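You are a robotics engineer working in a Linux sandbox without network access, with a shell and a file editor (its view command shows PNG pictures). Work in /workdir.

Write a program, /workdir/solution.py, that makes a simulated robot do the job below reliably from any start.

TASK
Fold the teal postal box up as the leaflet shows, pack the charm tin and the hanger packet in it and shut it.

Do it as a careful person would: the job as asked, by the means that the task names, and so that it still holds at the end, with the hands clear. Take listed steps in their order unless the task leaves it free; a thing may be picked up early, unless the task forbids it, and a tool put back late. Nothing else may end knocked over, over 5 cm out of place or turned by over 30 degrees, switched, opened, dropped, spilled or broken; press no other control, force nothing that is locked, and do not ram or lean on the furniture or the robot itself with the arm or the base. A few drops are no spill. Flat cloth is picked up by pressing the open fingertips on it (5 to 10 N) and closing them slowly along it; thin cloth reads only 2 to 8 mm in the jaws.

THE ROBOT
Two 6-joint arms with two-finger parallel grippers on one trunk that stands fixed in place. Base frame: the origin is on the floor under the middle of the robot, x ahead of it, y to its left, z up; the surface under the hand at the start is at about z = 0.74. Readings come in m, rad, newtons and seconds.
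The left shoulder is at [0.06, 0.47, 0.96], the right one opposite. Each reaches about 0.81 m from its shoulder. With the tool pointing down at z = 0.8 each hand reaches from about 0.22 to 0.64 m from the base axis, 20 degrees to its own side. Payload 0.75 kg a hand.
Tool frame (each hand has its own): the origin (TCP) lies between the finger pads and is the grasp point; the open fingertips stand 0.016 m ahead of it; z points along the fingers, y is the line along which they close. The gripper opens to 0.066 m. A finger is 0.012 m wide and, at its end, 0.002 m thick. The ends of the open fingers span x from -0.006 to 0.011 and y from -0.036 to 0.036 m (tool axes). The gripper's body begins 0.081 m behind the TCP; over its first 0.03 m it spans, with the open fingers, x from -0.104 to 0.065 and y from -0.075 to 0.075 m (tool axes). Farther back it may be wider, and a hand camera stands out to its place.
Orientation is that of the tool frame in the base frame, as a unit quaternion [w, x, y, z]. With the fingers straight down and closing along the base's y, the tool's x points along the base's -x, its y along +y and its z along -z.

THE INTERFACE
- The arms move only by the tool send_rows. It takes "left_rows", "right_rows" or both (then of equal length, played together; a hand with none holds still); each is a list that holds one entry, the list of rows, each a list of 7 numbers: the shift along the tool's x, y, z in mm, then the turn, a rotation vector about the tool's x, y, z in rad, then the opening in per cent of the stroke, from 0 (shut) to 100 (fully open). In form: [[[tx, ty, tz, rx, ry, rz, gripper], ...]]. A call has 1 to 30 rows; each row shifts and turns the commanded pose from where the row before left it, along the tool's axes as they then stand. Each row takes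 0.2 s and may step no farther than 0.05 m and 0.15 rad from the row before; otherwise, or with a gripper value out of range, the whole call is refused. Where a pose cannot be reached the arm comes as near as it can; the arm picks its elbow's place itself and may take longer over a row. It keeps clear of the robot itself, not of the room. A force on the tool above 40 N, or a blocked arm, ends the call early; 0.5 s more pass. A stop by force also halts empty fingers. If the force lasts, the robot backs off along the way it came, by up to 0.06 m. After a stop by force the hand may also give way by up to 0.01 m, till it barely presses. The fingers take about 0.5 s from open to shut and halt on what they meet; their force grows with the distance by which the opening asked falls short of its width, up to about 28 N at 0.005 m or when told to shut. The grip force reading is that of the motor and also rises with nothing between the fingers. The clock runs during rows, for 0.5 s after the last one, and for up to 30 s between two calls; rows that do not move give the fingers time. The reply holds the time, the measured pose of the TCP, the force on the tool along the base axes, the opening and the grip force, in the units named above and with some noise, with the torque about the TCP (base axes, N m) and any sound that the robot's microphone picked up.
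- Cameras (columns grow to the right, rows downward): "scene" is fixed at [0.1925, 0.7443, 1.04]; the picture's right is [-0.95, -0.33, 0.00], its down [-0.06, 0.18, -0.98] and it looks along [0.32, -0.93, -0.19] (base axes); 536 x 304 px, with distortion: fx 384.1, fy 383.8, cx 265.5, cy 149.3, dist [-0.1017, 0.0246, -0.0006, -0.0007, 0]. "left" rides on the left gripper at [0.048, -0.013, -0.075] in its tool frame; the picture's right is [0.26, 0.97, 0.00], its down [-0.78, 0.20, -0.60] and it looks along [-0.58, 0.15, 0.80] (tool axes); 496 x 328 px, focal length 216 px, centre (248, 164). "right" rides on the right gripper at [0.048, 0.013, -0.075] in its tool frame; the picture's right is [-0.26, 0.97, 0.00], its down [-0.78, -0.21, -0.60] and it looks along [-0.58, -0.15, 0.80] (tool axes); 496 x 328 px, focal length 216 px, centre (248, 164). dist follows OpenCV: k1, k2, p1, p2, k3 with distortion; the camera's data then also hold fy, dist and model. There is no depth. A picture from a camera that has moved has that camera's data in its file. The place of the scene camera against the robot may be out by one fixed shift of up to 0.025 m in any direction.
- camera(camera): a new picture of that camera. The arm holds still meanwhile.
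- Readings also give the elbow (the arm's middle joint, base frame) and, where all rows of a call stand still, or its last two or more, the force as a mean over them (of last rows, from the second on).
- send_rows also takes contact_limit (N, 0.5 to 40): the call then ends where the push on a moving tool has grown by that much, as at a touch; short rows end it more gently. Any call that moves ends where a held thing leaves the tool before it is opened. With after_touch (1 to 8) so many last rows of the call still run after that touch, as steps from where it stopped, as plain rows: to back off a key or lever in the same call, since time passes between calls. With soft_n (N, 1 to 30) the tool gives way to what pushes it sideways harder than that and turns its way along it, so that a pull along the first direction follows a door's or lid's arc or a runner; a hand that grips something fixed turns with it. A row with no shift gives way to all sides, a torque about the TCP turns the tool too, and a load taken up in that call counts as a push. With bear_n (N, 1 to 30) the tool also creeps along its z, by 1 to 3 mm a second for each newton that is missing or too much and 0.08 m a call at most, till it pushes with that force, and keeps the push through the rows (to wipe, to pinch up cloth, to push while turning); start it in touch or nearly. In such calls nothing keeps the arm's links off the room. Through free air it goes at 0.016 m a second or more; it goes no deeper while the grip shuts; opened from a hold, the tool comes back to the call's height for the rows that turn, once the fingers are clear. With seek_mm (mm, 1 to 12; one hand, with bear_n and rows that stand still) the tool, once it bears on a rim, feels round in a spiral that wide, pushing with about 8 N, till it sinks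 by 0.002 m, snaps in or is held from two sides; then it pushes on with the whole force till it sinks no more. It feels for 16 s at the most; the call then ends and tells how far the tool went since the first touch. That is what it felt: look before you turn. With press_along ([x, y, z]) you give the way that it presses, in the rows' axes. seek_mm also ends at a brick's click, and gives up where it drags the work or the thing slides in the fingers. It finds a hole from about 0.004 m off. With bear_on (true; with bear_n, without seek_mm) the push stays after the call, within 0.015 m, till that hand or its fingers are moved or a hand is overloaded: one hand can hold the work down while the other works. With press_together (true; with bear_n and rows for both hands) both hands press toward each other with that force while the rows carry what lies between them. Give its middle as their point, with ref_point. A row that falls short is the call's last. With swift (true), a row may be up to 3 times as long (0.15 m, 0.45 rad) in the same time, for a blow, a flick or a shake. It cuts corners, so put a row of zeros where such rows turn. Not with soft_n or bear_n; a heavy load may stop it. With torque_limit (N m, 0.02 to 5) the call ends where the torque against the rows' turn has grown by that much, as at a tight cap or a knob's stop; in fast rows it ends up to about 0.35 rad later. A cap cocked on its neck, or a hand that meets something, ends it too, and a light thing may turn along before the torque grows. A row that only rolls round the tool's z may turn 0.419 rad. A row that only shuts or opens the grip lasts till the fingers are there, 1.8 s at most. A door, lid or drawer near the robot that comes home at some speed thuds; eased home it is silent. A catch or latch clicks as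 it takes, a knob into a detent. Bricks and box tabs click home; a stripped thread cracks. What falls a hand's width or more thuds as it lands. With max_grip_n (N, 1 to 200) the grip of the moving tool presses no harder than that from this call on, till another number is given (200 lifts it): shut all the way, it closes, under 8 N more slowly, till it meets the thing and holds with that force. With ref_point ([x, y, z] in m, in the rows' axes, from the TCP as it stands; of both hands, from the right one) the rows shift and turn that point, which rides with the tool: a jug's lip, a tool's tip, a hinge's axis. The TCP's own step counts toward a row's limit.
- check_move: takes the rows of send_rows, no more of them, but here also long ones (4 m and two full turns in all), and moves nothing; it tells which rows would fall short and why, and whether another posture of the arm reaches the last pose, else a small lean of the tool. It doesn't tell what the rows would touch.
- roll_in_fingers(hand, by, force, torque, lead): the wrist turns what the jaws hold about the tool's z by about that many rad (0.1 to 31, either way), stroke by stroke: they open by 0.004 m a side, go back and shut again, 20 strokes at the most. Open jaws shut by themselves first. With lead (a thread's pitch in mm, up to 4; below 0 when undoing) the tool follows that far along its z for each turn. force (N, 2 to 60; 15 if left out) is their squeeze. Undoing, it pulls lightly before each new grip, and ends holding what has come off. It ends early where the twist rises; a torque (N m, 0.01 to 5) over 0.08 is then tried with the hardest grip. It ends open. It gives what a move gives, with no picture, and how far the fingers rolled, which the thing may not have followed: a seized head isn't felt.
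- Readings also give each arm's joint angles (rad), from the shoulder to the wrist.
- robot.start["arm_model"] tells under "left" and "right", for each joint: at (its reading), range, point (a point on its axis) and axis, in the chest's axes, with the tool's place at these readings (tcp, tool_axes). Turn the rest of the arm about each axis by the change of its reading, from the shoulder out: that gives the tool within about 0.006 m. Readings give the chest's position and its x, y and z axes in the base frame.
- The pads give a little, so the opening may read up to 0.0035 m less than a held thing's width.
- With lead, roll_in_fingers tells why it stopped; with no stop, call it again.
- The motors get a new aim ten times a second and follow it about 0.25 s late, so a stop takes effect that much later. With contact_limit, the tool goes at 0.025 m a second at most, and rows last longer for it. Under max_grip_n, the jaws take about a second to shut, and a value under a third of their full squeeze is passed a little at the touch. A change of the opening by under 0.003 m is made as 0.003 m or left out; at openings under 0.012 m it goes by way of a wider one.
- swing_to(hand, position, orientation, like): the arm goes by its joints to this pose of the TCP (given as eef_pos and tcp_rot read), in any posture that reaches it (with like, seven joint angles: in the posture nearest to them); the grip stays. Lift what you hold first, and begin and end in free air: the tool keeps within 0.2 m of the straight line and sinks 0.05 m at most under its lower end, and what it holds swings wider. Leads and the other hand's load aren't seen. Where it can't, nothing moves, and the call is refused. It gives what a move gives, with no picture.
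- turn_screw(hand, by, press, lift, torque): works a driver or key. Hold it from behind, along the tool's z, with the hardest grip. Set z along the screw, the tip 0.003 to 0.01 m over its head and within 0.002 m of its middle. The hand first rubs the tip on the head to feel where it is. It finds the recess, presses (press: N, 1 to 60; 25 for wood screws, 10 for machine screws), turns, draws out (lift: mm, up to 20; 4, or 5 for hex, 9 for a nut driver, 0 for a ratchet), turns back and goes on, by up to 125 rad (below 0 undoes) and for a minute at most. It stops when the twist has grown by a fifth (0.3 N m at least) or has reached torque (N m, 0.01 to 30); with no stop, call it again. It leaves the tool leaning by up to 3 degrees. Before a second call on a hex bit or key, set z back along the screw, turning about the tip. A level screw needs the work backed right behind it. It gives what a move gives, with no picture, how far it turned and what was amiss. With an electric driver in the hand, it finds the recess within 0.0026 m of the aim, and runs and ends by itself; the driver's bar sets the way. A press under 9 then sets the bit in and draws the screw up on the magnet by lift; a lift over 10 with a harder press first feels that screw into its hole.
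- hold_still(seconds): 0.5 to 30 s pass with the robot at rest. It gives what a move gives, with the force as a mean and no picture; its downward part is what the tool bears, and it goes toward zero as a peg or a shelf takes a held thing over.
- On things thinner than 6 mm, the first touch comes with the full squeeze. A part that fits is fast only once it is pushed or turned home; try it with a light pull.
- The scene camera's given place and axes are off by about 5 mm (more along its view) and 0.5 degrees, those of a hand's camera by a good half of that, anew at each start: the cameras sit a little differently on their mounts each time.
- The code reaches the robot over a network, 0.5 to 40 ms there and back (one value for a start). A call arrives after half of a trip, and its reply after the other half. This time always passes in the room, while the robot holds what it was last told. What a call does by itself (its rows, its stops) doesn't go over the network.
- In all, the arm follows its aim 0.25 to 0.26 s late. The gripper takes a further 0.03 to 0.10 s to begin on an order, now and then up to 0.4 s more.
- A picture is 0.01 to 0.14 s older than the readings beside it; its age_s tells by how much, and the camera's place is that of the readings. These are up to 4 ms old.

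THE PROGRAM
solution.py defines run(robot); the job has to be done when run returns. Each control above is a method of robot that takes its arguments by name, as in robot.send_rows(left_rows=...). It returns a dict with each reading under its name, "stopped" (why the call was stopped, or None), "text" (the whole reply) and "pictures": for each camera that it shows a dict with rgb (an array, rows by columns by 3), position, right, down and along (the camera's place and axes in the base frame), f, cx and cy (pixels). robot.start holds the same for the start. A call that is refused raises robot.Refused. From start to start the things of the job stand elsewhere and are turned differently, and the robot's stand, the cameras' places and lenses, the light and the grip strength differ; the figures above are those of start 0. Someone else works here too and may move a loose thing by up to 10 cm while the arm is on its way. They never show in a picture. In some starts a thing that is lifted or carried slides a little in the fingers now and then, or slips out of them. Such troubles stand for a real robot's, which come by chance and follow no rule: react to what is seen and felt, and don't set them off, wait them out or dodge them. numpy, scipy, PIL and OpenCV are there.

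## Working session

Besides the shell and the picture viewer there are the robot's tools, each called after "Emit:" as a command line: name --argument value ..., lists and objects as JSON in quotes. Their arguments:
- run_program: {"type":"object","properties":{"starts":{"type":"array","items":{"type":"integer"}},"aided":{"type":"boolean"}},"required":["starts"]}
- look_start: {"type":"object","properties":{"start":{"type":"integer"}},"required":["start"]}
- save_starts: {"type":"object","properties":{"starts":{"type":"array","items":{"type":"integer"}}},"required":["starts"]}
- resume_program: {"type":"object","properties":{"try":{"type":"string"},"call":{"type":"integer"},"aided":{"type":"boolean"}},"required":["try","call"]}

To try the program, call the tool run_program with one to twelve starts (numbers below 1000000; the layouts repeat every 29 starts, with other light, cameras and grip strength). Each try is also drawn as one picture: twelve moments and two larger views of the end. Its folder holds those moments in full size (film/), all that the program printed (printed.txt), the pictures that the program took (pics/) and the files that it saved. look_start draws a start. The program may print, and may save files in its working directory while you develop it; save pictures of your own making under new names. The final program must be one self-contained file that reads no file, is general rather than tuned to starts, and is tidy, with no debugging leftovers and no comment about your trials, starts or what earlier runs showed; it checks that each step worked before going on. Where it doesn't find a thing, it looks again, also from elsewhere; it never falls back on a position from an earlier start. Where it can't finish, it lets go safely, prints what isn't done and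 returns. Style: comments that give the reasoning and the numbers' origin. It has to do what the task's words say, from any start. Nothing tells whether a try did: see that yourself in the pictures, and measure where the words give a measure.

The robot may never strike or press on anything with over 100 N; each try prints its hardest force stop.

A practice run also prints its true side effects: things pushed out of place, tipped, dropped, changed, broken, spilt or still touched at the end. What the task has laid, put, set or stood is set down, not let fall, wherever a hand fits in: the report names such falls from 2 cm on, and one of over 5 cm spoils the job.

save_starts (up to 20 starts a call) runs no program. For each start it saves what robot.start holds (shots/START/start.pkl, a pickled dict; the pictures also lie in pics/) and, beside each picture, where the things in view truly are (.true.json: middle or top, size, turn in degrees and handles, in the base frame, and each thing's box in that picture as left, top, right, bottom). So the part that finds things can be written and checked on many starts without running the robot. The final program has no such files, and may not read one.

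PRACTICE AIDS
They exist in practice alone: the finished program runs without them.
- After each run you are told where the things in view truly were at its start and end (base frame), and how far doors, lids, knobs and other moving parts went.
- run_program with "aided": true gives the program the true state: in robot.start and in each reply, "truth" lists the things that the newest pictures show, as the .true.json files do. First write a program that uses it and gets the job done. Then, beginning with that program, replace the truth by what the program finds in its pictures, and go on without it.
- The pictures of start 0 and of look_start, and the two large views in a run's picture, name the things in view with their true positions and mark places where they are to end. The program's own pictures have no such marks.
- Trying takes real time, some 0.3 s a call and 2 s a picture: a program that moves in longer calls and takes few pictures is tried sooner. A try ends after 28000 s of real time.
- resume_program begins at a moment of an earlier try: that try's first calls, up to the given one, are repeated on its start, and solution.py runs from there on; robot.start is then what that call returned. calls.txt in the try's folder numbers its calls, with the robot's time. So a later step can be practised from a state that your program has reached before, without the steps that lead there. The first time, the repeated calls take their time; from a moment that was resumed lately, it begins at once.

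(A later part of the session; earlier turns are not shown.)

Emit:
run_program --starts '[40,43,19,23,24,25,26,28]' --aided true

```text
start 40: the program ran to its end; ended at 1631 s after 1081 calls; force stops 1, the hardest at 44 N; side effects: none; picture: runs/111_start40/film.png
truly, at the start (base frame, m): teal postal box middle [0.301, -0.08, 0.741], turned -98.0 degrees; charm tin middle [0.389, 0.099, 0.748], turned 91.0 degrees; teal postal box inside top [0.302, -0.08, 0.743], turned -98.0 degrees; hanger packet middle [0.353, -0.281, 0.748], turned -157.0 degrees; teal postal box left side middle [0.315, 0.015, 0.741], turned to 0.0 degrees (shut 90.0, open 0.0); teal postal box left front ear middle [0.24, 0.026, 0.741], turned to -0.0 degrees (shut 90.0, open 0.0); teal postal box right back ear middle [0.359, -0.185, 0.741], turned to 0.0 degrees (shut 90.0, open 0.0); teal postal box right lid wing middle [0.431, -0.186, 0.741], turned to 0.0 degrees (shut 90.0, open 0.0); teal postal box front wall middle [0.228, -0.069, 0.741], turned to -0.0 degrees (shut 90.0, open 0.0); teal postal box left back ear middle [0.387, 0.004, 0.741], turned to 0.0 degrees (shut 90.0, open 0.0); teal postal box wall top middle [0.205, -0.066, 0.741], turned to -0.0 degrees (shut 90.0, open 0.0); teal postal box inner wall middle [0.183, -0.063, 0.741], turned to 0.0 degrees (shut 90.0, open 0.0); teal postal box back wall middle [0.374, -0.09, 0.741], turned to -0.0 degrees (shut 90.0, open 0.0); teal postal box right side middle [0.287, -0.175, 0.741], turned to 0.0 degrees (shut 90.0, open 0.0); teal postal box left lid wing middle [0.456, -0.016, 0.741], turned to 0.0 degrees (shut 90.0, open 0.0); teal postal box lid middle [0.441, -0.1, 0.741],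 turned to -0.0 degrees (shut 90.0, open 0.0)
truly, at the end (base frame, m): teal postal box middle [0.388, 0.075, 0.741], turned -180.0 degrees; hanger packet middle [0.352, 0.1, 0.751], turned -179.0 degrees; teal postal box lid flap middle [0.388, 0.116, 0.794], turned to 86.9 degrees (shut 90.0, open 0.0); teal postal box wall top middle [0.388, 0.126, 0.78], turned to 94.7 degrees (shut 90.0, open 0.0); teal postal box lid middle [0.388, 0.064, 0.795], turned to 78.6 degrees (shut 90.0, open 0.0); teal postal box right lid wing middle [0.319, 0.07, 0.782], turned to 101.9 degrees (shut 90.0, open 0.0); teal postal box right back ear middle [0.335, 0.024, 0.76], turned to 89.2 degrees (shut 90.0, open 0.0); teal postal box front wall middle [0.388, 0.129, 0.761], turned to 89.2 degrees (shut 90.0, open 0.0); teal postal box back wall middle [0.388, 0.019, 0.761], turned to 84.7 degrees (shut 90.0, open 0.0); teal postal box right side middle [0.312, 0.075, 0.761], turned to 91.2 degrees (shut 90.0, open 0.0); teal postal box left side middle [0.464, 0.075, 0.761], turned to 91.1 degrees (shut 90.0, open 0.0); box leaflet middle [0.687, -0.151, 0.873], turned -92.0 degrees
truly, parts that move: teal postal box left side turns from 90 (shut) to 0 (open) degrees: 0 at the start, 0 to 159 on the way, 91.1 at the end; teal postal box left front ear turns from 90 (shut) to 0 (open) degrees: -0 at the start, -70 to 152.2 on the way, 89.5 at the end; teal postal box right back ear turns from 90 (shut) to 0 (open) degrees: 0 at the start, -74.2 to 152.7 on the way, 89.2 at the end; teal postal box right lid wing turns from 90 (shut) to 0 (open) degrees: 0 at the start, 0 to 170.7 on the way, 101.9 at the end; teal postal box front wall turns from 90 (shut) to 0 (open) degrees: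 -0 at the start, -0 to 90.9 on the way, 89.2 at the end; teal postal box left back ear turns from 90 (shut) to 0 (open) degrees: 0 at the start, -73.8 to 150.4 on the way, 89.2 at the end; teal postal box wall top turns from 90 (shut) to 0 (open) degrees: -0 at the start, -0 to 95.5 on the way, 94.7 at the end; teal postal box inner wall turns from 90 (shut) to 0 (open) degrees: 0 at the start, 0 to 109.2 on the way, 84.7 at the end
folding a wing: stopped in row 2 (left hand): the force on the tool passed its limit at 44 N (the readings are from after the stop); the commanded pose is now the measured one
shutting the lid: a panel doesn't give way
shutting the lid: a panel doesn't give way
shutting the lid: a panel doesn't give way
shutting the lid: a panel doesn't give way
UNFINISHED shutting the lid

start 43: the program ran to its end; ended at 1352 s after 884 calls; force stops 0; side effects: none; picture: runs/111_start43/film.png
truly, at the start (base frame, m): teal postal box middle [0.346, -0.14, 0.741], turned -107.0 degrees; charm tin middle [0.336, 0.101, 0.748], turned 58.0 degrees; teal postal box inside top [0.347, -0.14, 0.743], turned -107.0 degrees; hanger packet middle [0.321, -0.313, 0.748], turned 27.0 degrees; teal postal box left front ear middle [0.301, -0.027, 0.741], turned to -0.0 degrees (shut 90.0, open 0.0); teal postal box left side middle [0.373, -0.048, 0.741], turned to 0.0 degrees (shut 90.0, open 0.0); teal postal box right back ear middle [0.388, -0.253, 0.741], turned to 0.0 degrees (shut 90.0, open 0.0); teal postal box right side middle [0.318, -0.232, 0.741], turned to 0.0 degrees (shut 90.0, open 0.0); teal postal box right lid wing middle [0.46, -0.264, 0.741], turned to 0.0 degrees (shut 90.0, open 0.0); teal postal box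 left back ear middle [0.443, -0.069, 0.741], turned to 0.0 degrees (shut 90.0, open 0.0); teal postal box right front ear middle [0.246, -0.21, 0.741], turned to -0.0 degrees (shut 90.0, open 0.0); teal postal box back wall middle [0.416, -0.161, 0.741], turned to -0.0 degrees (shut 90.0, open 0.0); teal postal box front wall middle [0.275, -0.119, 0.741], turned to -0.0 degrees (shut 90.0, open 0.0); teal postal box wall top middle [0.253, -0.112, 0.741], turned to -0.0 degrees (shut 90.0, open 0.0); teal postal box inner wall middle [0.231, -0.106, 0.741], turned to 0.0 degrees (shut 90.0, open 0.0); teal postal box lid middle [0.482, -0.181, 0.741], turned to -0.0 degrees (shut 90.0, open 0.0)
truly, at the end (base frame, m): teal postal box inside top [0.384, 0.065, 0.743], turned -177.0 degrees; teal postal box wall top middle [0.382, 0.118, 0.78], turned to 91.5 degrees (shut 90.0, open 0.0); teal postal box back wall middle [0.386, 0.012, 0.761], turned to 87.0 degrees (shut 90.0, open 0.0); teal postal box front wall middle [0.381, 0.121, 0.761], turned to 89.2 degrees (shut 90.0, open 0.0); teal postal box inner wall middle [0.382, 0.114, 0.761], turned to 87.5 degrees (shut 90.0, open 0.0); teal postal box lid flap middle [0.382, 0.109, 0.761], turned to 83.7 degrees (shut 90.0, open 0.0); teal postal box lid middle [0.384, 0.06, 0.778], turned to 95.6 degrees (shut 90.0, open 0.0); teal postal box right side middle [0.307, 0.063, 0.761], turned to 90.1 degrees (shut 90.0, open 0.0); teal postal box left side middle [0.46, 0.07, 0.761], turned to 90.0 degrees (shut 90.0, open 0.0); box leaflet middle [0.676, -0.117, 0.873], turned -84.0 degrees
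truly, parts that move: teal postal box left front ear turns from 90 (shut) to 0 (open) degrees: -0 at the start, -68.6 to 151.4 on the way, 89.5 at the end; teal postal box left side turns from 90 (shut) to 0 (open) degrees: 0 at the start, -0.1 to 158.6 on the way, 90 at the end; teal postal box right back ear turns from 90 (shut) to 0 (open) degrees: 0 at the start, -72.3 to 152.4 on the way, 89.3 at the end; teal postal box right side turns from 90 (shut) to 0 (open) degrees: 0 at the start, 0 to 158.5 on the way, 90.1 at the end; teal postal box right lid wing turns from 90 (shut) to 0 (open) degrees: 0 at the start, 0 to 172 on the way, 102.4 at the end; teal postal box left back ear turns from 90 (shut) to 0 (open) degrees: 0 at the start, -72.7 to 151.2 on the way, 89.3 at the end; teal postal box right front ear turns from 90 (shut) to 0 (open) degrees: -0 at the start, -72.3 to 153 on the way, 89.5 at the end; teal postal box back wall turns from 90 (shut) to 0 (open) degrees: -0 at the start, -2.8 to 90.7 on the way, 87 at the end
DONE

start 19: the program ran to its end; ended at 1215 s after 785 calls; force stops 0; side effects: none; picture: runs/111_start19/film.png
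truly, at the start (base frame, m): teal postal box middle [0.475, -0.049, 0.741], turned -149.0 degrees; charm tin middle [0.46, 0.183, 0.748], turned 173.0 degrees; teal postal box inside top [0.476, -0.05, 0.743], turned -149.0 degrees; hanger packet middle [0.294, -0.115, 0.748], turned 92.0 degrees; teal postal box right back ear middle [0.43, -0.16, 0.741], turned to 0.0 degrees (shut 90.0, open 0.0); teal postal box right side middle [0.393, -0.098, 0.741], turned to 0.0 degrees (shut 90.0, open 0.0); teal postal box right lid wing middle [0.475, -0.217, 0.741], turned to 0.0 degrees (shut 90.0, open 0.0); teal postal box inner wall middle [0.415, 0.054, 0.741], turned to 0.0 degrees (shut 90.0, open 0.0); teal postal box back wall middle [0.513, -0.112, 0.741], turned to -0.0 degrees (shut 90.0, open 0.0); teal postal box right front ear middle [0.355, -0.033, 0.741], turned to -0.0 degrees (shut 90.0, open 0.0); teal postal box wall top middle [0.426, 0.035, 0.741], turned to -0.0 degrees (shut 90.0, open 0.0); teal postal box lid middle [0.548, -0.171, 0.741], turned to -0.0 degrees (shut 90.0, open 0.0); teal postal box front wall middle [0.438, 0.015, 0.741], turned to -0.0 degrees (shut 90.0, open 0.0); teal postal box lid flap middle [0.58, -0.226, 0.741], turned to 0.0 degrees (shut 90.0, open 0.0); teal postal box left front ear middle [0.52, 0.065, 0.741], turned to -0.0 degrees (shut 90.0, open 0.0); teal postal box left back ear middle [0.595, -0.063, 0.741], turned to 0.0 degrees (shut 90.0, open 0.0)
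truly, at the end (base frame, m): teal postal box inside top [0.395, 0.082, 0.743], turned -180.0 degrees; teal postal box wall top middle [0.395, 0.135, 0.781], turned to 84.6 degrees (shut 90.0, open 0.0); teal postal box front wall middle [0.395, 0.138, 0.761], turned to 89.2 degrees (shut 90.0, open 0.0); teal postal box inner wall middle [0.395, 0.131, 0.762], turned to 94.3 degrees (shut 90.0, open 0.0); teal postal box back wall middle [0.396, 0.029, 0.761], turned to 87.0 degrees (shut 90.0, open 0.0); teal postal box lid flap middle [0.395, 0.127, 0.762], turned to 84.2 degrees (shut 90.0, open 0.0); teal postal box lid middle [0.395, 0.077, 0.779], turned to 95.2 degrees (shut 90.0, open 0.0); teal postal box right side middle [0.319, 0.084, 0.761], turned to 90.0 degrees (shut 90.0, open 0.0); teal postal box left side middle [0.472, 0.085, 0.761], turned to 90.0 degrees (shut 90.0, open 0.0); box leaflet middle [0.741, 0.078, 0.873], turned -89.0 degrees; glass cabochon middle [0.4, -0.45, 0.758], turned -90.0 degrees; inked core middle [0.48, -0.45, 0.76], turned -90.0 degrees; sample charm middle [0.554, -0.45, 0.754], turned -90.0 degrees
truly, parts that move: teal postal box right back ear turns from 90 (shut) to 0 (open) degrees: 0 at the start, -75.1 to 153.8 on the way, 89.3 at the end; teal postal box right side turns from 90 (shut) to 0 (open) degrees: 0 at the start, 0 to 159.4 on the way, 90 at the end; teal postal box right lid wing turns from 90 (shut) to 0 (open) degrees: 0 at the start, 0 to 166.3 on the way, 98.8 at the end; teal postal box inner wall turns from 90 (shut) to 0 (open) degrees: 0 at the start, 0 to 104.8 on the way, 94.3 at the end; teal postal box back wall turns from 90 (shut) to 0 (open) degrees: -0 at the start, -1.9 to 90.7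 on the way, 87 at the end; teal postal box right front ear turns from 90 (shut) to 0 (open) degrees: -0 at the start, -75.1 to 153.3 on the way, 89.5 at the end; teal postal box wall top turns from 90 (shut) to 0 (open) degrees: -0 at the start, -0 to 94.7 on the way, 84.6 at the end; teal postal box lid turns from 90 (shut) to 0 (open) degrees: -0 at the start, -0 to 95.2 on the way, 95.2 at the end
DONE

start 23: the program ran to its end; ended at 1194 s after 777 calls; force stops 0; side effects: none; picture: runs/111_start23/film.png
truly, at the start (base frame, m): teal postal box middle [0.371, -0.039, 0.741], turned -69.0 degrees; charm tin middle [0.281, 0.135, 0.748], turned -173.0 degrees; teal postal box inside top [0.373, -0.038, 0.743], turned -69.0 degrees; hanger packet middle [0.506, -0.277, 0.748], turned 68.0 degrees; teal postal box left side middle [0.338, 0.051, 0.741], turned to 0.0 degrees (shut 90.0, open 0.0); teal postal box left back ear middle [0.406, 0.076, 0.741], turned to 0.0 degrees (shut 90.0, open 0.0); teal postal box left front ear middle [0.267, 0.024, 0.741], turned to -0.0 degrees (shut 90.0, open 0.0); teal postal box left lid wing middle [0.476, 0.092, 0.741], turned to 0.0 degrees (shut 90.0, open 0.0); teal postal box back wall middle [0.44, -0.013, 0.741], turned to -0.0 degrees (shut 90.0, open 0.0); teal postal box front wall middle [0.302, -0.065, 0.741], turned to -0.0 degrees (shut 90.0, open 0.0); teal postal box wall top middle [0.281, -0.073, 0.741], turned to -0.0 degrees (shut 90.0, open 0.0); teal postal box right front ear middle [0.335, -0.155, 0.741], turned to -0.0 degrees (shut 90.0, open 0.0); teal postal box inner wall middle [0.26, -0.081, 0.741], turned to 0.0 degrees (shut 90.0, open 0.0); teal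 postal box lid middle [0.505, 0.011, 0.741], turned to -0.0 degrees (shut 90.0, open 0.0); teal postal box right side middle [0.405, -0.129, 0.741], turned to 0.0 degrees (shut 90.0, open 0.0); teal postal box right back ear middle [0.474, -0.103, 0.741], turned to 0.0 degrees (shut 90.0, open 0.0)
truly, at the end (base frame, m): teal postal box inside top [0.367, -0.068, 0.743], turned -1.0 degrees; teal postal box wall top middle [0.365, -0.12, 0.78], turned to 92.9 degrees (shut 90.0, open 0.0); teal postal box front wall middle [0.365, -0.124, 0.761], turned to 89.2 degrees (shut 90.0, open 0.0); teal postal box back wall middle [0.368, -0.014, 0.761], turned to 87.1 degrees (shut 90.0, open 0.0); teal postal box inner wall middle [0.365, -0.117, 0.761], turned to 86.1 degrees (shut 90.0, open 0.0); teal postal box lid flap middle [0.365, -0.112, 0.759], turned to 82.7 degrees (shut 90.0, open 0.0); teal postal box lid middle [0.367, -0.062, 0.777], turned to 96.6 degrees (shut 90.0, open 0.0); teal postal box left side middle [0.291, -0.067, 0.761], turned to 91.8 degrees (shut 90.0, open 0.0); teal postal box right side middle [0.442, -0.071, 0.761], turned to 91.5 degrees (shut 90.0, open 0.0); box leaflet middle [0.726, -0.137, 0.873], turned -86.0 degrees; glass cabochon middle [0.4, -0.6, 0.758], turned -90.0 degrees; inked core middle [0.48, -0.6, 0.76], turned -90.0 degrees
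truly, parts that move: teal postal box left side turns from 90 (shut) to 0 (open) degrees: 0 at the start, 0 to 160 on the way, 91.8 at the end; teal postal box left back ear turns from 90 (shut) to 0 (open) degrees: 0 at the start, -77.2 to 152.6 on the way, 89.4 at the end; teal postal box left front ear turns from 90 (shut) to 0 (open) degrees: -0 at the start, -77.2 to 153.4 on the way, 89.5 at the end; teal postal box left lid wing turns from 90 (shut) to 0 (open) degrees: 0 at the start, 0 to 172 on the way, 102.1 at the end; teal postal box back wall turns from 90 (shut) to 0 (open) degrees: -0 at the start, -2.9 to 90.7 on the way, 87.1 at the end; teal postal box front wall turns from 90 (shut) to 0 (open) degrees: -0 at the start, -0 to 90.8 on the way, 89.2 at the end; teal postal box wall top turns from 90 (shut) to 0 (open) degrees: -0 at the start, -0.1 to 95.4 on the way, 92.9 at the end; teal postal box right front ear turns from 90 (shut) to 0 (open) degrees: -0 at the start, -67.8 to 150 on the way, 89.5 at the end
DONE

start 24: the program ran to its end; ended at 1451 s after 996 calls; force stops 0; side effects: none; picture: runs/111_start24/film.png
truly, at the start (base frame, m): teal postal box middle [0.353, -0.145, 0.741], turned -73.0 degrees; charm tin middle [0.321, 0.046, 0.748], turned 34.0 degrees; teal postal box inside top [0.354, -0.144, 0.743], turned -73.0 degrees; hanger packet middle [0.488, -0.302, 0.748], turned 11.0 degrees; teal postal box left side middle [0.325, -0.053, 0.741], turned to 0.0 degrees (shut 90.0, open 0.0); teal postal box left front ear middle [0.253, -0.075, 0.741], turned to -0.0 degrees (shut 90.0, open 0.0); teal postal box left back ear middle [0.395, -0.032, 0.741], turned to 0.0 degrees (shut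 90.0, open 0.0); teal postal box front wall middle [0.282, -0.166, 0.741], turned to -0.0 degrees (shut 90.0, open 0.0); teal postal box wall top middle [0.26, -0.173, 0.741], turned to -0.0 degrees (shut 90.0, open 0.0); teal postal box back wall middle [0.423, -0.123, 0.741], turned to -0.0 degrees (shut 90.0, open 0.0); teal postal box inner wall middle [0.239, -0.179, 0.741], turned to 0.0 degrees (shut 90.0, open 0.0); teal postal box left lid wing middle [0.466, -0.021, 0.741], turned to 0.0 degrees (shut 90.0, open 0.0); teal postal box right side middle [0.381, -0.237, 0.741], turned to 0.0 degrees (shut 90.0, open 0.0); teal postal box right front ear middle [0.309, -0.258, 0.741], turned to -0.0 degrees (shut 90.0, open 0.0); teal postal box right back ear middle [0.45, -0.215, 0.741], turned to 0.0 degrees (shut 90.0, open 0.0); teal postal box lid middle [0.489, -0.103, 0.741], turned to -0.0 degrees (shut 90.0, open 0.0)
truly, at the end (base frame, m): teal postal box middle [0.395, -0.09, 0.741], turned -1.0 degrees; teal postal box wall top middle [0.394, -0.141, 0.781], turned to 88.9 degrees (shut 90.0, open 0.0); teal postal box lid flap middle [0.394, -0.132, 0.777], turned to 89.9 degrees (shut 90.0, open 0.0); teal postal box front wall middle [0.394, -0.144, 0.761], turned to 89.2 degrees (shut 90.0, open 0.0); teal postal box back wall middle [0.396, -0.034, 0.761], turned to 86.1 degrees (shut 90.0, open 0.0); teal postal box lid middle [0.395, -0.082, 0.786], turned to 87.1 degrees (shut 90.0, open 0.0); teal postal box left lid wing middle [0.325, -0.084, 0.773], turned to 99.6 degrees (shut 90.0, open 0.0); teal postal box left side middle [0.319, -0.088, 0.761], turned to 91.0 degrees (shut 90.0, open 0.0); teal postal box right side middle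 [0.471, -0.091, 0.761], turned to 91.0 degrees (shut 90.0, open 0.0); box leaflet middle [0.678, -0.124, 0.873], turned -92.0 degrees
truly, parts that move: teal postal box left side turns from 90 (shut) to 0 (open) degrees: 0 at the start, 0 to 159 on the way, 91 at the end; teal postal box left front ear turns from 90 (shut) to 0 (open) degrees: -0 at the start, -74.3 to 152.6 on the way, 89.5 at the end; teal postal box left back ear turns from 90 (shut) to 0 (open) degrees: 0 at the start, -74.2 to 153.1 on the way, 89.3 at the end; teal postal box front wall turns from 90 (shut) to 0 (open) degrees: -0 at the start, -0 to 91 on the way, 89.2 at the end; teal postal box wall top turns from 90 (shut) to 0 (open) degrees: -0 at the start, -0 to 94.4 on the way, 88.9 at the end; teal postal box back wall turns from 90 (shut) to 0 (open) degrees: -0 at the start, -1.7 to 90.8 on the way, 86.1 at the end; teal postal box inner wall turns from 90 (shut) to 0 (open) degrees: 0 at the start, 0 to 104.4 on the way, 90 at the end; teal postal box left lid wing turns from 90 (shut) to 0 (open) degrees: 0 at the start, -0.2 to 168.1 on the way, 99.6 at the end
packing: the hanger packet has been moved
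shutting the lid: the lid catches on the box
UNFINISHED shutting the lid

start 25: the program ran to its end; ended at 1293 s after 832 calls; force stops 0; side effects: none; picture: runs/111_start25/film.png
truly, at the start (base frame, m): teal postal box middle [0.392, -0.042, 0.741], turned -124.0 degrees; charm tin middle [0.471, 0.298, 0.748], turned 7.0 degrees; teal postal box inside top [0.394, -0.043, 0.743], turned -124.0 degrees; hanger packet middle [0.415, -0.278, 0.748], turned -139.0 degrees; teal postal box left front ear middle [0.385, 0.079, 0.741], turned to -0.0 degrees (shut 90.0, open 0.0); teal postal box left side middle [0.446, 0.037, 0.741], turned to 0.0 degrees (shut 90.0, open 0.0); teal postal box right back ear middle [0.398, -0.163, 0.741], turned to 0.0 degrees (shut 90.0, open 0.0); teal postal box wall top middle [0.312, 0.012, 0.741], turned to -0.0 degrees (shut 90.0, open 0.0); teal postal box inner wall middle [0.294, 0.025, 0.741], turned to 0.0 degrees (shut 90.0, open 0.0); teal postal box front wall middle [0.331, 0.0, 0.741], turned to -0.0 degrees (shut 90.0, open 0.0); teal postal box right side middle [0.338, -0.122, 0.741], turned to 0.0 degrees (shut 90.0, open 0.0); teal postal box right lid wing middle [0.463, -0.195, 0.741], turned to 0.0 degrees (shut 90.0, open 0.0); teal postal box left back ear middle [0.507, -0.004, 0.741], turned to 0.0 degrees (shut 90.0, open 0.0); teal postal box right front ear middle [0.276, -0.079, 0.741], turned to -0.0 degrees (shut 90.0, open 0.0); teal postal box back wall middle [0.453, -0.084, 0.741], turned to -0.0 degrees (shut 90.0, open 0.0); teal postal box lid middle [0.509, -0.123, 0.741], turned to -0.0 degrees (shut 90.0, open 0.0)
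truly, at the end (base frame, m): teal postal box inside top [0.382, 0.061, 0.743], turned -178.0 degrees; teal postal box wall top middle [0.38, 0.113, 0.781], turned to 89.2 degrees (shut 90.0, open 0.0); teal postal box back wall middle [0.384, 0.007, 0.761], turned to 87.0 degrees (shut 90.0, open 0.0); teal postal box front wall middle [0.38, 0.117, 0.761], turned to 89.2 degrees (shut 90.0, open 0.0); teal postal box inner wall middle [0.38, 0.11, 0.761], turned to 89.8 degrees (shut 90.0, open 0.0); teal postal box lid flap middle [0.38, 0.105, 0.761], turned to 83.9 degrees (shut 90.0, open 0.0); teal postal box lid middle [0.382, 0.055, 0.778], turned to 95.5 degrees (shut 90.0, open 0.0); teal postal box right side middle [0.306, 0.059, 0.761], turned to 90.0 degrees (shut 90.0, open 0.0); teal postal box left side middle [0.458, 0.065, 0.761], turned to 90.1 degrees (shut 90.0, open 0.0); box leaflet middle [0.731, -0.074, 0.873], turned -87.0 degrees
truly, parts that move: teal postal box left front ear turns from 90 (shut) to 0 (open) degrees: -0 at the start, -70.1 to 151.9 on the way, 89.5 at the end; teal postal box left side turns from 90 (shut) to 0 (open) degrees: 0 at the start, 0 to 158.8 on the way, 90.1 at the end; teal postal box right back ear turns from 90 (shut) to 0 (open) degrees: 0 at the start, -68.8 to 152.6 on the way, 89.3 at the end; teal postal box wall top turns from 90 (shut) to 0 (open) degrees: -0 at the start, -0 to 97.4 on the way, 89.2 at the end; teal postal box inner wall turns from 90 (shut) to 0 (open) degrees: 0 at the start, 0 to 106.4 on the way, 89.8 at the end; teal postal box front wall turns from 90 (shut) to 0 (open) degrees: -0 at the start, -0 to 90.9 on the way, 89.2 at the end; teal postal box right side turns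 from 90 (shut) to 0 (open) degrees: 0 at the start, 0 to 157.5 on the way, 90 at the end; teal postal box right lid wing turns from 90 (shut) to 0 (open) degrees: 0 at the start, 0 to 169.7 on the way, 100.6 at the end
folding a side: the finger has slipped off the card's edge
DONE

start 26: the program ran to its end; ended at 1214 s after 790 calls; force stops 0; side effects: none; picture: runs/111_start26/film.png
truly, at the start (base frame, m): teal postal box middle [0.373, -0.108, 0.741], turned -62.0 degrees; charm tin middle [0.322, 0.116, 0.748], turned 93.0 degrees; teal postal box inside top [0.375, -0.107, 0.743], turned -62.0 degrees; hanger packet middle [0.305, -0.34, 0.748], turned -179.0 degrees; teal postal box left back ear middle [0.393, 0.011, 0.741], turned to 0.0 degrees (shut 90.0, open 0.0); teal postal box left side middle [0.328, -0.023, 0.741], turned to 0.0 degrees (shut 90.0, open 0.0); teal postal box left lid wing middle [0.46, 0.036, 0.741], turned to 0.0 degrees (shut 90.0, open 0.0); teal postal box left front ear middle [0.262, -0.059, 0.741], turned to -0.0 degrees (shut 90.0, open 0.0); teal postal box right front ear middle [0.352, -0.228, 0.741], turned to -0.0 degrees (shut 90.0, open 0.0); teal postal box back wall middle [0.438, -0.073, 0.741], turned to -0.0 degrees (shut 90.0, open 0.0); teal postal box lid middle [0.499, -0.041, 0.741], turned to -0.0 degrees (shut 90.0, open 0.0); teal postal box right side middle [0.419, -0.193, 0.741], turned to 0.0 degrees (shut 90.0, open 0.0); teal postal box front wall middle [0.308, -0.143, 0.741], turned to -0.0 degrees (shut 90.0, open 0.0); teal postal box lid flap middle [0.555, -0.011, 0.741], turned to 0.0 degrees (shut 90.0, open 0.0); teal postal box wall top middle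 [0.288, -0.154, 0.741], turned to -0.0 degrees (shut 90.0, open 0.0); teal postal box right back ear middle [0.483, -0.158, 0.741], turned to 0.0 degrees (shut 90.0, open 0.0)
truly, at the end (base frame, m): teal postal box inside top [0.402, -0.072, 0.743], turned 2.0 degrees; teal postal box wall top middle [0.404, -0.125, 0.78], turned to 93.1 degrees (shut 90.0, open 0.0); teal postal box back wall middle [0.4, -0.019, 0.761], turned to 86.8 degrees (shut 90.0, open 0.0); teal postal box front wall middle [0.404, -0.128, 0.761], turned to 89.2 degrees (shut 90.0, open 0.0); teal postal box lid flap middle [0.403, -0.116, 0.765], turned to 85.9 degrees (shut 90.0, open 0.0); teal postal box inner wall middle [0.403, -0.121, 0.761], turned to 85.9 degrees (shut 90.0, open 0.0); teal postal box lid middle [0.402, -0.067, 0.78], turned to 93.3 degrees (shut 90.0, open 0.0); teal postal box left side middle [0.326, -0.076, 0.761], turned to 90.2 degrees (shut 90.0, open 0.0); teal postal box right side middle [0.479, -0.071, 0.761], turned to 89.5 degrees (shut 90.0, open 0.0); box leaflet middle [0.683, -0.147, 0.873], turned -94.0 degrees; inked core middle [0.43, -0.6, 0.76], turned -90.0 degrees; glass cabochon middle [0.35, -0.6, 0.758], turned -90.0 degrees; sample charm middle [0.504, -0.6, 0.754], turned -90.0 degrees
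truly, parts that move: teal postal box left back ear turns from 90 (shut) to 0 (open) degrees: 0 at the start, -75.9 to 152.4 on the way, 89.3 at the end; teal postal box left side turns from 90 (shut) to 0 (open) degrees: 0 at the start, 0 to 159.6 on the way, 90.2 at the end; teal postal box left lid wing turns from 90 (shut) to 0 (open) degrees: 0 at the start, 0 to 164.6 on the way, 97.6 at the end; teal postal box left front ear turns from 90 (shut) to 0 (open) degrees: -0 at the start, -76 to 153.4 on the way, 89.5 at the end; teal postal box right front ear turns from 90 (shut) to 0 (open) degrees: -0 at the start, -67.9 to 151.5 on the way, 89.5 at the end; teal postal box back wall turns from 90 (shut) to 0 (open) degrees: -0 at the start, -1.9 to 90.7 on the way, 86.8 at the end; teal postal box lid turns from 90 (shut) to 0 (open) degrees: -0 at the start, -0 to 93.3 on the way, 93.3 at the end; teal postal box right side turns from 90 (shut) to 0 (open) degrees: 0 at the start, 0 to 158.3 on the way, 89.5 at the end
DONE

start 28: the program ran to its end; ended at 1150 s after 739 calls; force stops 0; side effects: none; picture: runs/111_start28/film.png
truly, at the start (base frame, m): teal postal box middle [0.386, -0.068, 0.741], turned 31.0 degrees; charm tin middle [0.275, 0.225, 0.748], turned 55.0 degrees; teal postal box inside top [0.385, -0.067, 0.743], turned 31.0 degrees; hanger packet middle [0.512, -0.281, 0.748], turned -108.0 degrees; teal postal box inner wall middle [0.447, -0.171, 0.741], turned to 0.0 degrees (shut 90.0, open 0.0); teal postal box wall top middle [0.435, -0.151, 0.741], turned to -0.0 degrees (shut 90.0, open 0.0); teal postal box left front ear middle [0.342, -0.182, 0.741], turned to -0.0 degrees (shut 90.0, open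 0.0); teal postal box front wall middle [0.423, -0.132, 0.741], turned to -0.0 degrees (shut 90.0, open 0.0); teal postal box left side middle [0.303, -0.117, 0.741], turned to 0.0 degrees (shut 90.0, open 0.0); teal postal box right front ear middle [0.506, -0.083, 0.741], turned to -0.0 degrees (shut 90.0, open 0.0); teal postal box lid middle [0.313, 0.054, 0.741], turned to -0.0 degrees (shut 90.0, open 0.0); teal postal box lid flap middle [0.28, 0.109, 0.741], turned to 0.0 degrees (shut 90.0, open 0.0); teal postal box left lid wing middle [0.238, 0.012, 0.741], turned to 0.0 degrees (shut 90.0, open 0.0); teal postal box back wall middle [0.348, -0.005, 0.741], turned to -0.0 degrees (shut 90.0, open 0.0); teal postal box right lid wing middle [0.386, 0.1, 0.741], turned to 0.0 degrees (shut 90.0, open 0.0); teal postal box left back ear middle [0.266, -0.054, 0.741], turned to 0.0 degrees (shut 90.0, open 0.0)
truly, at the end (base frame, m): teal postal box inside top [0.389, -0.074, 0.743], turned 1.0 degrees; teal postal box wall top middle [0.39, -0.127, 0.781], turned to 82.6 degrees (shut 90.0, open 0.0); teal postal box front wall middle [0.39, -0.13, 0.761], turned to 89.3 degrees (shut 90.0, open 0.0); teal postal box inner wall middle [0.39, -0.123, 0.762], turned to 96.3 degrees (shut 90.0, open 0.0); teal postal box back wall middle [0.388, -0.021, 0.761], turned to 87.1 degrees (shut 90.0, open 0.0); teal postal box lid flap middle [0.39, -0.119, 0.76], turned to 83.2 degrees (shut 90.0, open 0.0); teal postal box lid middle [0.389, -0.069, 0.778], turned to 96.2 degrees (shut 90.0, open 0.0); teal postal box right side middle [0.465, -0.075, 0.761], turned to 91.9 degrees (shut 90.0, open 0.0); teal postal box left side middle [0.313, -0.078, 0.761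], turned to 91.4 degrees (shut 90.0, open 0.0); box leaflet middle [0.701, -0.111, 0.873], turned -99.0 degrees; glass cabochon middle [0.4, -0.55, 0.758], turned -90.0 degrees; inked core middle [0.48, -0.55, 0.76], turned -90.0 degrees; sample charm middle [0.554, -0.55, 0.754], turned -90.0 degrees; left layer board middle [0.475, -0.585, 0.749], turned -90.0 degrees; brass bezel middle [0.41, -0.62, 0.752], turned -90.0 degrees; picture disc middle [0.48, -0.62, 0.758], turned -90.0 degrees
truly, parts that move: teal postal box inner wall turns from 90 (shut) to 0 (open) degrees: 0 at the start, 0 to 108.7 on the way, 96.3 at the end; teal postal box wall top turns from 90 (shut) to 0 (open) degrees: -0 at the start, -0 to 95.6 on the way, 82.6 at the end; teal postal box left front ear turns from 90 (shut) to 0 (open) degrees: -0 at the start, -73.2 to 152.6 on the way, 89.5 at the end; teal postal box front wall turns from 90 (shut) to 0 (open) degrees: -0 at the start, -0 to 90.8 on the way, 89.3 at the end; teal postal box left side turns from 90 (shut) to 0 (open) degrees: 0 at the start, 0 to 158.8 on the way, 91.4 at the end; teal postal box right front ear turns from 90 (shut) to 0 (open) degrees: -0 at the start, -68.5 to 151.3 on the way, 89.5 at the end; teal postal box lid turns from 90 (shut) to 0 (open) degrees: -0 at the start, -0 to 96.2 on the way, 96.2 at the end; teal postal box lid flap turns from 90 (shut) to 0 (open) degrees: 0 at the start, -0.1 to 115.2 on the way, 83.2 at the end
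DONE
```

```bash
cd /workdir; awk '/== packing/{p=1} p' runs/111_start40/log.txt | cut -c1-200 | sed 's/array//g'
```

```text
== packing #734
  chose (Way(hand='right', span=0.036, lean=-12, heading=(29.999999999999996), turn=(3.552713678800501e-15), goal=0), (([ 0.3, -0.4,  0.7]), ([0.3, 0.1, 0.7]))) 0.003
  hanger packet #737 0.83 [ 358.5 -370. ] 30 err [3.5 1. ] 29 z0.748
at     #740 L [-41.8 438.5   4.9] e[-1.3  0.7 -0.1] F[ 2 -1 -3] 
got 35.2#741 L [-41.7 438.7   4.6] e[-1.2  0.8 -0.4] F[ 1 -1 -1] 
put    #748 L [-31.3   3.    9.1] e[-0.3  1.5  2.3] F[ 3 -6 -5] 
  hanger packet #752 0.94 [362.   66.5] 30 err [6.  3.5] 30 z0.751
  inspect #757 (0.385 0.069 -178)  | m0.78 [5.7 1.3] -0.7 back~25 lid~18 flap~78 wingL~109
== packing #757
  chose (Way(hand='left', span=0.05, lean=0, heading=330, turn=0, goal=0), ()) 0.003
  charm tin #760 0.90 [390.  241.5] 0 err [4.  3.5] 91 z0.748
at     #764 F [   0.1 -173.7    2.5] e[-3.  -2.6 -2.5] F[2 1 2] 
got 48.8#765 F [   0.4 -173.5    2.3] e[-2.7 -2.4 -2.7] F[1 1 3] 
put    #769 F [30.1  0.   6.8] e[-0.9 -1.5 -0. ] F[ 2  2 -2] 
  hanger packet #773 0.28 [365.7  66.7] 30 err [9.7 3.7] 30 z0.751
  charm tin #773 0.96 [423.2  69.5] 0 err [4.2 2.5] 91 z0.751
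  inspect #778  | m0.76 [5.4 1.3] -0.8 back~26 lid~17 flap~77 bearL~92 wingL~109
== packing #778
  hanger packet #791 0.78 [361.5  66. ] 36 err [5.5 3. ] 30 z0.751
  inspect #795  | m0.77 [5.8 1.1] -0.8 back~25 lid~17 flap~78 bearL~93 wingL~108
== shutting the lid #795
  chose -1 0.004
  chose (45, -1) 0.013
nest   #803 F [  0.1 -56.1  32.4] e[ 0.1 -1.6 -2.6] F[ -1   3 -15] L [  0.9 204.6  62.2] e[ 0.6 -0.5  0. ] F[-1  1  1] 
  #817 ['stopped in row 1 (left hand): the held thing left the tool; the commanded pose is now the measured one']
root   #822 F [-11.5 -58.5  18.3] e[-0.4 -1.  -0.6] F[  1   5 -18] L [-7.  46.2 47.4] e[-7.2 -2.5 -2.2] F[ 2 -2 -2] 
!! shutting the lid: a panel doesn't give way
  #849 ['heard: thud']
  second look (0.3456 0.0916 161.4) front=89 top=80 inner=99 back=45 lid=14 flap=73 sideR=91 fearR=89 bearR=90 wingR=104 sideL=91 fearL=89 bearL=93 wingL=108 0.65
  inspect #856 (0.341 0.090 162) top=81 inner=98 back=44 lid=17 flap=58 bearR=90 bearL=88  | m0.72 [4.8 2.6] -0.7 flap~67 wingL~107
== shutting the lid #856
== sliding the box into reach #856
  chose (('sideR', (100, 0, 0)), -25, 'left', -1) 0.008
  second look (0.3859 0.0581 179.7) front=89 top=80 inner=99 back=47 lid=13 flap=66 sideR=91 fearR=89 bearR=94 wingR=104 sideL=91 fearL=89 bearL=92 wingL=108 0.68
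  inspect #874 (0.381 0.057 -180)  | m0.74 [4.2 1.2] 0.0 flap~63 bearR~95 wingL~108
  chose -1 0.001
  chose (45, -1) 0.012
nest   #882 F [ -0.5 -52.4  34.3] e[-0.5  2.1 -0.7] F[ -2   0 -14] L [  1.4 177.5  91.7] e[ 1.   0.4 -0.3] F[-1  0  1] 
root   #896 F [ -0.9 -52.3  34.1] e[-0.9  2.2 -0.9] F[ -2   0 -14] L [ 0.5 52.2 47.6] e[ 0.3  3.6 -2.1] F[ 2 -7 -4] 
half   #916 F [ -1.2 -52.5  33.7] e[-1.2  2.  -1.3] F[ -2   0 -14] L [-0.4 -5.9 83.6] e[-0.8  0.6 -0.3] F[ 1 -3 -2] 
over   #918 F [ -0.4 -77.1  54.4] e[-0.4  0.2 -0.6] F[ 0 -1  1] L [ 1.4 -5.6 84.1] e[1.  0.8 0.1] F[ 0 -2 -2] 
tuck   #919 F [ -0.5 -68.   45. ] e[-0.5 -2.6 -2.2] F[1 2 1] L [ 1.2 -5.8 84. ] e[0.9 0.7 0.1] F[ 0 -2 -2] 
tuck   #920 F [ -0.6 -55.   38.7] e[-0.6 -2.5 -0.7] F[ 2  7 -2] L [ 1.9 -6.6 85.2] e[ 1.6 -0.2  1.3] F[-1 -2 -2] 
tuck   #921 F [ -1.2 -52.1  19.7] e[-1.2 -1.8 -1.7] F[1 4 0] L [  1.2 -13.1  74.4] e[ 0.9 -0.6  0.2] F[-1  0 -2] 
tuck   #922 F [ -1.1 -53.1  17.5] e[-1.1 -2.3 -3.1] F[0 1 2] L [  1.1 -16.   68.2] e[ 0.8 -0.4  1. ] F[ 0 -2 -6] 
in     #925 F [ -1.2 -53.   17.4] e[-1.2 -2.2 -3.2] F[0 0 2] L [  0.7 -17.6  56.7] e[ 0.5  1.  -0.9] F[ 0 -2 -6] 
out    #927 F [ -0.8 -57.5  21. ] e[-0.8 -3.3 -4.2] F[-1  0  4] L [  0.8 -17.8  56.6] e[ 0.5  0.9 -1. ] F[ 0  0 -3] 
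out    #928 F [ -0.5 -63.3  24.5] e[-0.5 -3.9 -5.6] F[-2 -1  6] L [  0.8 -17.9  56.6] e[ 0.6  0.8 -1. ] F[ 0  0 -3] 
out    #929 F [  0.9 -68.   33.9] e[ 0.9 -2.5 -2.2] F[-1  0  2] L [  0.8 -17.9  56.6] e[ 0.6  0.8 -1. ] F[ 0  0 -3] 
off    #930 F [  0.2 -95.8  64. ] e[ 0.2 -1.3 -2.1] F[-1 -1  3] L [  0.8 -17.9  56.5] e[ 0.6  0.7 -1.1] F[ 0  0 -3] 
!! shutting the lid: a panel doesn't give way
  second look (0.3865 0.0621 180.6) front=89 top=80 inner=99 back=93 lid=80 flap=56 sideR=91 fearR=89 bearR=95 wingR=104 sideL=91 fearL=89 bearL=90 wingL=108 0.79
  inspect #948 (0.382 0.061 -179) top=87 inner=92 back=86 lid=85 flap=91 wingR=109 bearL=89 wingL=100  | m0.76 [4.8 0.9] -0.4 top~80 inner~99 back~93 lid~79 flap~58 bearR~95 wingR~104 wingL~108
== shutting the lid #948
  chose -1 0.026
  glance #951 [-1.  -1.2] 883
!! shutting the lid: a panel doesn't give way
  second look (0.3879 0.0647 180.1) front=89 top=80 inner=99 back=54 lid=50 flap=69 sideR=91 fearR=89 bearR=95 wingR=104 sideL=91 fearL=89 bearL=90 wingL=108 0.75
  inspect #980 (0.383 0.065 -180) back=52 lid=50 flap=72 wingR=102 wingL=103  | m0.82 [4.1 0.9] 0.2 top~80 inner~99 bearR~95 wingL~108
== shutting the lid #980
  chose -1 0.025
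  chose (45, -1) 0.012
nest   #988 F [  0.4 -55.   35.7] e[ 0.4 -0.5  0.7] F[  1   5 -20] L [  0.7 117.6 105.3] e[ 0.3  0.1 -0.4] F[-1  1  1] 
root   #1002 F [  0.4 -54.5  35.6] e[ 0.4 -0.   0.6] F[  0   4 -19] L [-1.6 47.8 49.5] e[-1.8  0.   0.2] F[ 2 -6 -6] 
half   #1022 F [  0.3 -54.4  35.6] e[0.3 0.1 0.6] F[  0   4 -19] L [-0.9 -7.3 84.8] e[-1.2 -0.8  0.8] F[ 1 -2 -3] 
over   #1024 F [  0.2 -78.   54.1] e[ 0.2 -0.7 -0.9] F[-1  0  1] L [-1.4 -7.8 83.7] e[-1.7 -1.3 -0.4] F[ 0  0 -1] 
tuck   #1025 F [ -1.7 -63.8  47.7] e[-1.7  1.5  0.5] F[ 1  1 -1] L [-1.6 -7.9 83.5] e[-1.8 -1.4 -0.5] F[ 0  0 -1] 
tuck   #1026 F [ -1.7 -51.3  38.9] e[-1.7  1.1 -0.5] F[0 3 1] L [-1.6 -8.1 83.7] e[-1.9 -1.6 -0.3] F[-1 -2 -1] 
tuck   #1027 F [ -1.9 -50.1  20.3] e[-1.9  0.1 -1.1] F[1 2 1] L [ -2. -13.  71.] e[-2.2 -0.5 -3.3] F[-1 -1 -1] 
tuck   #1028 F [ -2.2 -50.5  19.7] e[-2.2  0.3 -0.9] F[1 0 0] L [ -2.5 -16.2  66.8] e[-2.8 -0.6 -0.5] F[ 1 -4 -7] 
in     #1031 F [ -2.  -50.5  19.7] e[-2.   0.3 -0.8] F[1 0 0] L [ -2.8 -18.2  56.5] e[-3.   0.5 -1.2] F[ 2 -5 -8] 
out    #1033 F [ -3.2 -55.3  21.6] e[-3.2 -1.1 -3.6] F[0 0 3] L [ -3.8 -19.7  56.7] e[-4. -1. -1.] F[ 2 -1 -4] 
out    #1034 F [ -0.4 -60.9  29. ] e[-0.4 -1.5 -1.1] F[1 1 0] L [ -3.5 -19.5  56.6] e[-3.7 -0.8 -1.1] F[ 1 -1 -4] 
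out    #1035 F [ -1.  -65.8  34.8] e[-1.  -0.3 -1.2] F[0 0 1] L [ -3.4 -19.3  56.3] e[-3.5 -0.6 -1.4] F[ 2 -1 -4] 
off    #1036 F [ -0.2 -95.4  64.8] e[-0.2 -0.8 -1.2] F[0 0 1] L [ -3.4 -19.3  56.3] e[-3.6 -0.6 -1.4] F[ 2 -1 -4] 
down   #1045 F [ -1.1 -96.   65.7] e[-1.1 -1.5 -0.3] F[ 2  3 -2] L [ -1.9 -25.6  52.2] e[-2.  -4.8 10.8] F[  4  -5 -23] 
  second look (0.3885 0.0697 179.9) front=89 top=80 inner=99 back=88 lid=73 flap=76 sideR=91 fearR=89 bearR=95 wingR=106 sideL=91 fearL=89 bearL=90 wingL=108 0.77
  inspect #1056 (0.385 0.069 -180) top=94 inner=85 back=85 lid=78 flap=87 wingR=105  | m0.74 [3.7 0.8] -0.0 top~80 inner~99 lid~73 flap~77 bearR~95 wingL~108
== shutting the lid #1056
  chose -1 0.023
!! shutting the lid: a panel doesn't give way
  second look (0.3920 0.0751 179.2) front=89 top=80 inner=99 back=91 lid=71 flap=77 sideR=91 fearR=89 bearR=95 wingR=104 sideL=91 fearL=89 bearL=90 wingL=108 0.75
  inspect #1081 (0.388 0.075 -180) wingR=102  | m0.75 [4.3 0.7] 0.1 top~80 inner~99 lid~74 flap~79 bearR~95 wingL~108
!! UNFINISHED shutting the lid
```

```bash
cd /workdir && awk '/== packing/{p=1} p' runs/111_start24/log.txt | cut -c1-200 | sed 's/array//g'
```

```text
== packing #704
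  chose (Way(hand='left', span=0.05, lean=-12, heading=330, turn=0, goal=0), (([0.3, 0.2, 0.7]), ([ 0.3, -0.1,  0.7]))) 0.003
  charm tin #707 0.91 [547. 230.] 0 err [-2.  1.] 37 z0.748
at     #712 L [163.2 299.7   3.5] e[-1.9  0.7 -1.5] F[ 2 -1  0] 
got 48.6#713 L [163.1 299.5   3.2] e[-2.   0.5 -1.8] F[ 2 -1  0] 
put    #720 L [-32.8   1.2   6.9] e[-1.8 -0.3  0.1] F[ 1 -1 -1] 
  charm tin #724 0.96 [347.2 -67.5] 0 err [-3.8  2.5] 36 z0.751
  inspect #729  | m0.87 [-2.1  2.7] 0.2 lid~23
== packing #729
  chose (Way(hand='right', span=0.036, lean=0, heading=(12.000000000000002), turn=(18.0), goal=0), ()) 0.002
  hanger packet #732 0.89 [ 484.5 -300. ] 12 err [-3.5  2. ] 11 z0.748
!! packing: the hanger packet has been moved
  inspect #738  | m0.88 [-1.9  2.5] 0.3 wingR~102
== packing #738
  chose (Way(hand='right', span=0.036, lean=0, heading=(12.000000000000002), turn=(18.0), goal=0), ()) 0.002
  hanger packet #741 0.88 [ 486.  -301.5] 12 err [-2.   0.5] 11 z0.748
at     #745 F [ 110.7 -230.8    4.9] e[ 1.1  1.  -0.1] F[-2 -1  2] 
got 35.1#746 F [ 108.8 -231.3    3.2] e[-0.8  0.5 -1.8] F[-1 -1  3] 
put    #751 F [32.9  0.3  7.6] e[ 1.9 -1.2  0.8] F[ 0  1 -1] 
  charm tin #755 0.22 [352.6 -69.6] 0 err [1.6 0.4] 36 z0.751
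  hanger packet #755 0.95 [413.1 -68.8] 30 err [-2.9  1.2] 29 z0.751
  inspect #760  | m0.86 [-1.9  2.7] 0.3 wingR~102
== packing #760
  charm tin #773 0.95 [348. -69.] 0 err [-3.  1.] 36 z0.751
  inspect #777  | m0.88 [-2.4  2.6] 0.3 wingR~103
== shutting the lid #777
  chose -1 0.004
  chose (45, -1) 0.012
nest   #787 L [  0.8 204.8  62.3] e[ 0.6 -0.6  0. ] F[-1  1  1] F [ -9.7 -58.   20.4] e[ -9.7  -3.5 -14.6] F[-3 -3  1] 
root   #801 L [-3.6 48.  50.7] e[-3.8 -0.6  0.3] F[ 4 -5 -4] F [-11.  -58.6  18.8] e[-11.   -4.1 -16.2] F[-3 -3  2] 
half   #825 L [ 9.8  0.9 91.6] e[9.5 7.4 7. ] F[  5 -25 -27] F [ -3.9 -71.6  12.4] e[ -3.9 -17.1 -22.6] F[-7  2  8] 
over   #829 L [-25.1 -11.1  63.3] e[-25.4  -4.6 -21.3] F[ 2 -5 -4] F [ -2.5 -80.   49.8] e[-2.5 -2.7 -5.1] F[-1 -1  6] 
!! shutting the lid: the lid catches on the box
  second look (0.3851 -0.0747 358.9) front=89 top=80 inner=99 back=20 lid=16 flap=69 sideR=91 fearR=89 bearR=91 wingR=103 sideL=91 fearL=89 bearL=91 wingL=101 0.89
  inspect #839 (0.387 -0.077 -1) top=89 inner=90 back=20 lid=16  | m0.90 [-2.2  2.4] -0.3 top~80 inner~99 wingR~102
== shutting the lid #839
  chose -1 0.001
  chose (45, -1) 0.012
nest   #849 L [  1.5 212.2  51.1] e[ 1.3 -0.5  0.7] F[-1  1  1] F [  1.5 -53.8  37.3] e[1.5 0.7 2.3] F[  0   5 -20] 
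root   #863 L [-0.4 50.8 49.6] e[-0.6  2.2 -0.8] F[ 3 -8 -5] F [  1.4 -52.9  37.1] e[1.4 1.6 2.1] F[ -1   3 -19] 
half   #883 L [ 0.5 -5.7 84.5] e[ 0.2  0.8 -0. ] F[ 1 -3 -3] F [  1.4 -52.8  37. ] e[1.4 1.7 2. ] F[ -1   3 -19] 
over   #887 L [ 0.1 -6.1 84.2] e[-0.3  0.4 -0.4] F[ 1 -2 -2] F [ -0.5 -76.8  54.8] e[-0.5  0.5 -0.1] F[0 0 0] 
tuck   #888 F [ -1.2 -64.5  46.4] e[-1.2  0.9 -0.8] F[0 0 2] L [-0.6 -7.  83.9] e[-1.  -0.5 -0.7] F[ 0 -1 -2] 
tuck   #889 F [ -1.5 -49.   38.2] e[-1.5  3.5 -1.2] F[-3 -1  6] L [-0.4 -7.5 84.7] e[-0.8 -1.   0.2] F[-1 -2 -2] 
tuck   #890 F [ -0.2 -48.1  19.5] e[-0.2  2.2 -1.9] F[-4 -4  7] L [ -0.5 -10.2  71.8] e[-0.8  2.3 -3. ] F[ 2 -6 -4] 
tuck   #891 F [  1.7 -49.4  18.9] e[ 1.7  1.4 -1.7] F[-5 -6  7] L [  0.5 -14.8  69. ] e[0.3 0.8 1.2] F[ 2 -5 -8] 
in     #894 F [  1.8 -49.7  18.9] e[ 1.8  1.  -1.7] F[-5 -6  7] L [  0.2 -16.4  56.9] e[ 0.   2.3 -1.3] F[ 2 -5 -8] 
out    #896 F [  1.  -55.6  19.1] e[ 1.  -1.3 -6.1] F[-7 -7 13] L [  0.6 -18.6  57.1] e[ 0.4  0.1 -1.2] F[-1  2 -2] 
out    #897 F [  3.1 -62.1  24.7] e[ 3.1 -2.7 -5.4] F[-7 -6 12] L [  0.7 -18.3  56.7] e[ 0.5  0.4 -1.5] F[-1  2 -2] 
out    #898 F [  2.5 -65.4  32.7] e[ 2.5  0.2 -3.3] F[-6 -7 10] L [  1.  -17.8  56.2] e[ 0.8  0.9 -2.1] F[-1  2 -2] 
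off    #899 F [  2.2 -93.4  63.3] e[ 2.2  1.2 -2.7] F[-7 -7 10] L [  1.  -17.5  55.7] e[ 0.8  1.2 -2.5] F[-1  1 -2] 
down   #906 L [  2.3 -21.4  50.8] e[ 2.1 -0.6  8.9] F[  4  -7 -22] F [  1.2 -94.4  63.2] e[ 1.2  0.2 -2.8] F[-5 -5  8] 
  inspect #914 (0.392 -0.083 -1) top=90 back=86 lid=84 flap=91 bearR=89 bearL=89  | m0.93 [-3.   2.1] -0.1 top~80 inner~99 flap~84 wingR~102
== shutting the lid #914
  chose -1 0.019
down   #933 L [  0.3 -23.8  52.1] e[ 0.1 -3.  10.1] F[  3  -5 -21] F [ -22.8 -272.8  153. ] e[ 0.9 -1.  -0.9] F[-2  0  3] 
  inspect #941  | m0.95 [-0.8 -1.1] 0.0 top~80 inner~99 flap~80 wingR~102
== shutting the lid #941
  chose -1 0.017
down   #959 L [  0.7 -23.1  51.4] e[ 0.5 -2.3  9.5] F[  3  -5 -21] F [ -26.7 -271.4  153.4] e[-0.2  1.  -0.5] F[-1 -1  2] 
  inspect #967 (0.395 -0.091 -1) top=89  | m0.96 [-2.   3.1] 0.1 top~80 inner~99 lid~81 flap~81 wingR~102
== shutting the lid #967
  chose -1 0.015
down   #988 L [ -0.3 -24.3  50.8] e[-0.4 -3.5  8.8] F[  2  -2 -19] F [ -26.9 -273.8  153.2] e[ 1.6 -1.2 -0.7] F[-3  0  3] 
  inspect #996 lid=87  | m0.94 [-2.1  2.6] -0.1 top~80 inner~99 lid~82 flap~82 wingR~102
!! UNFINISHED shutting the lid
```

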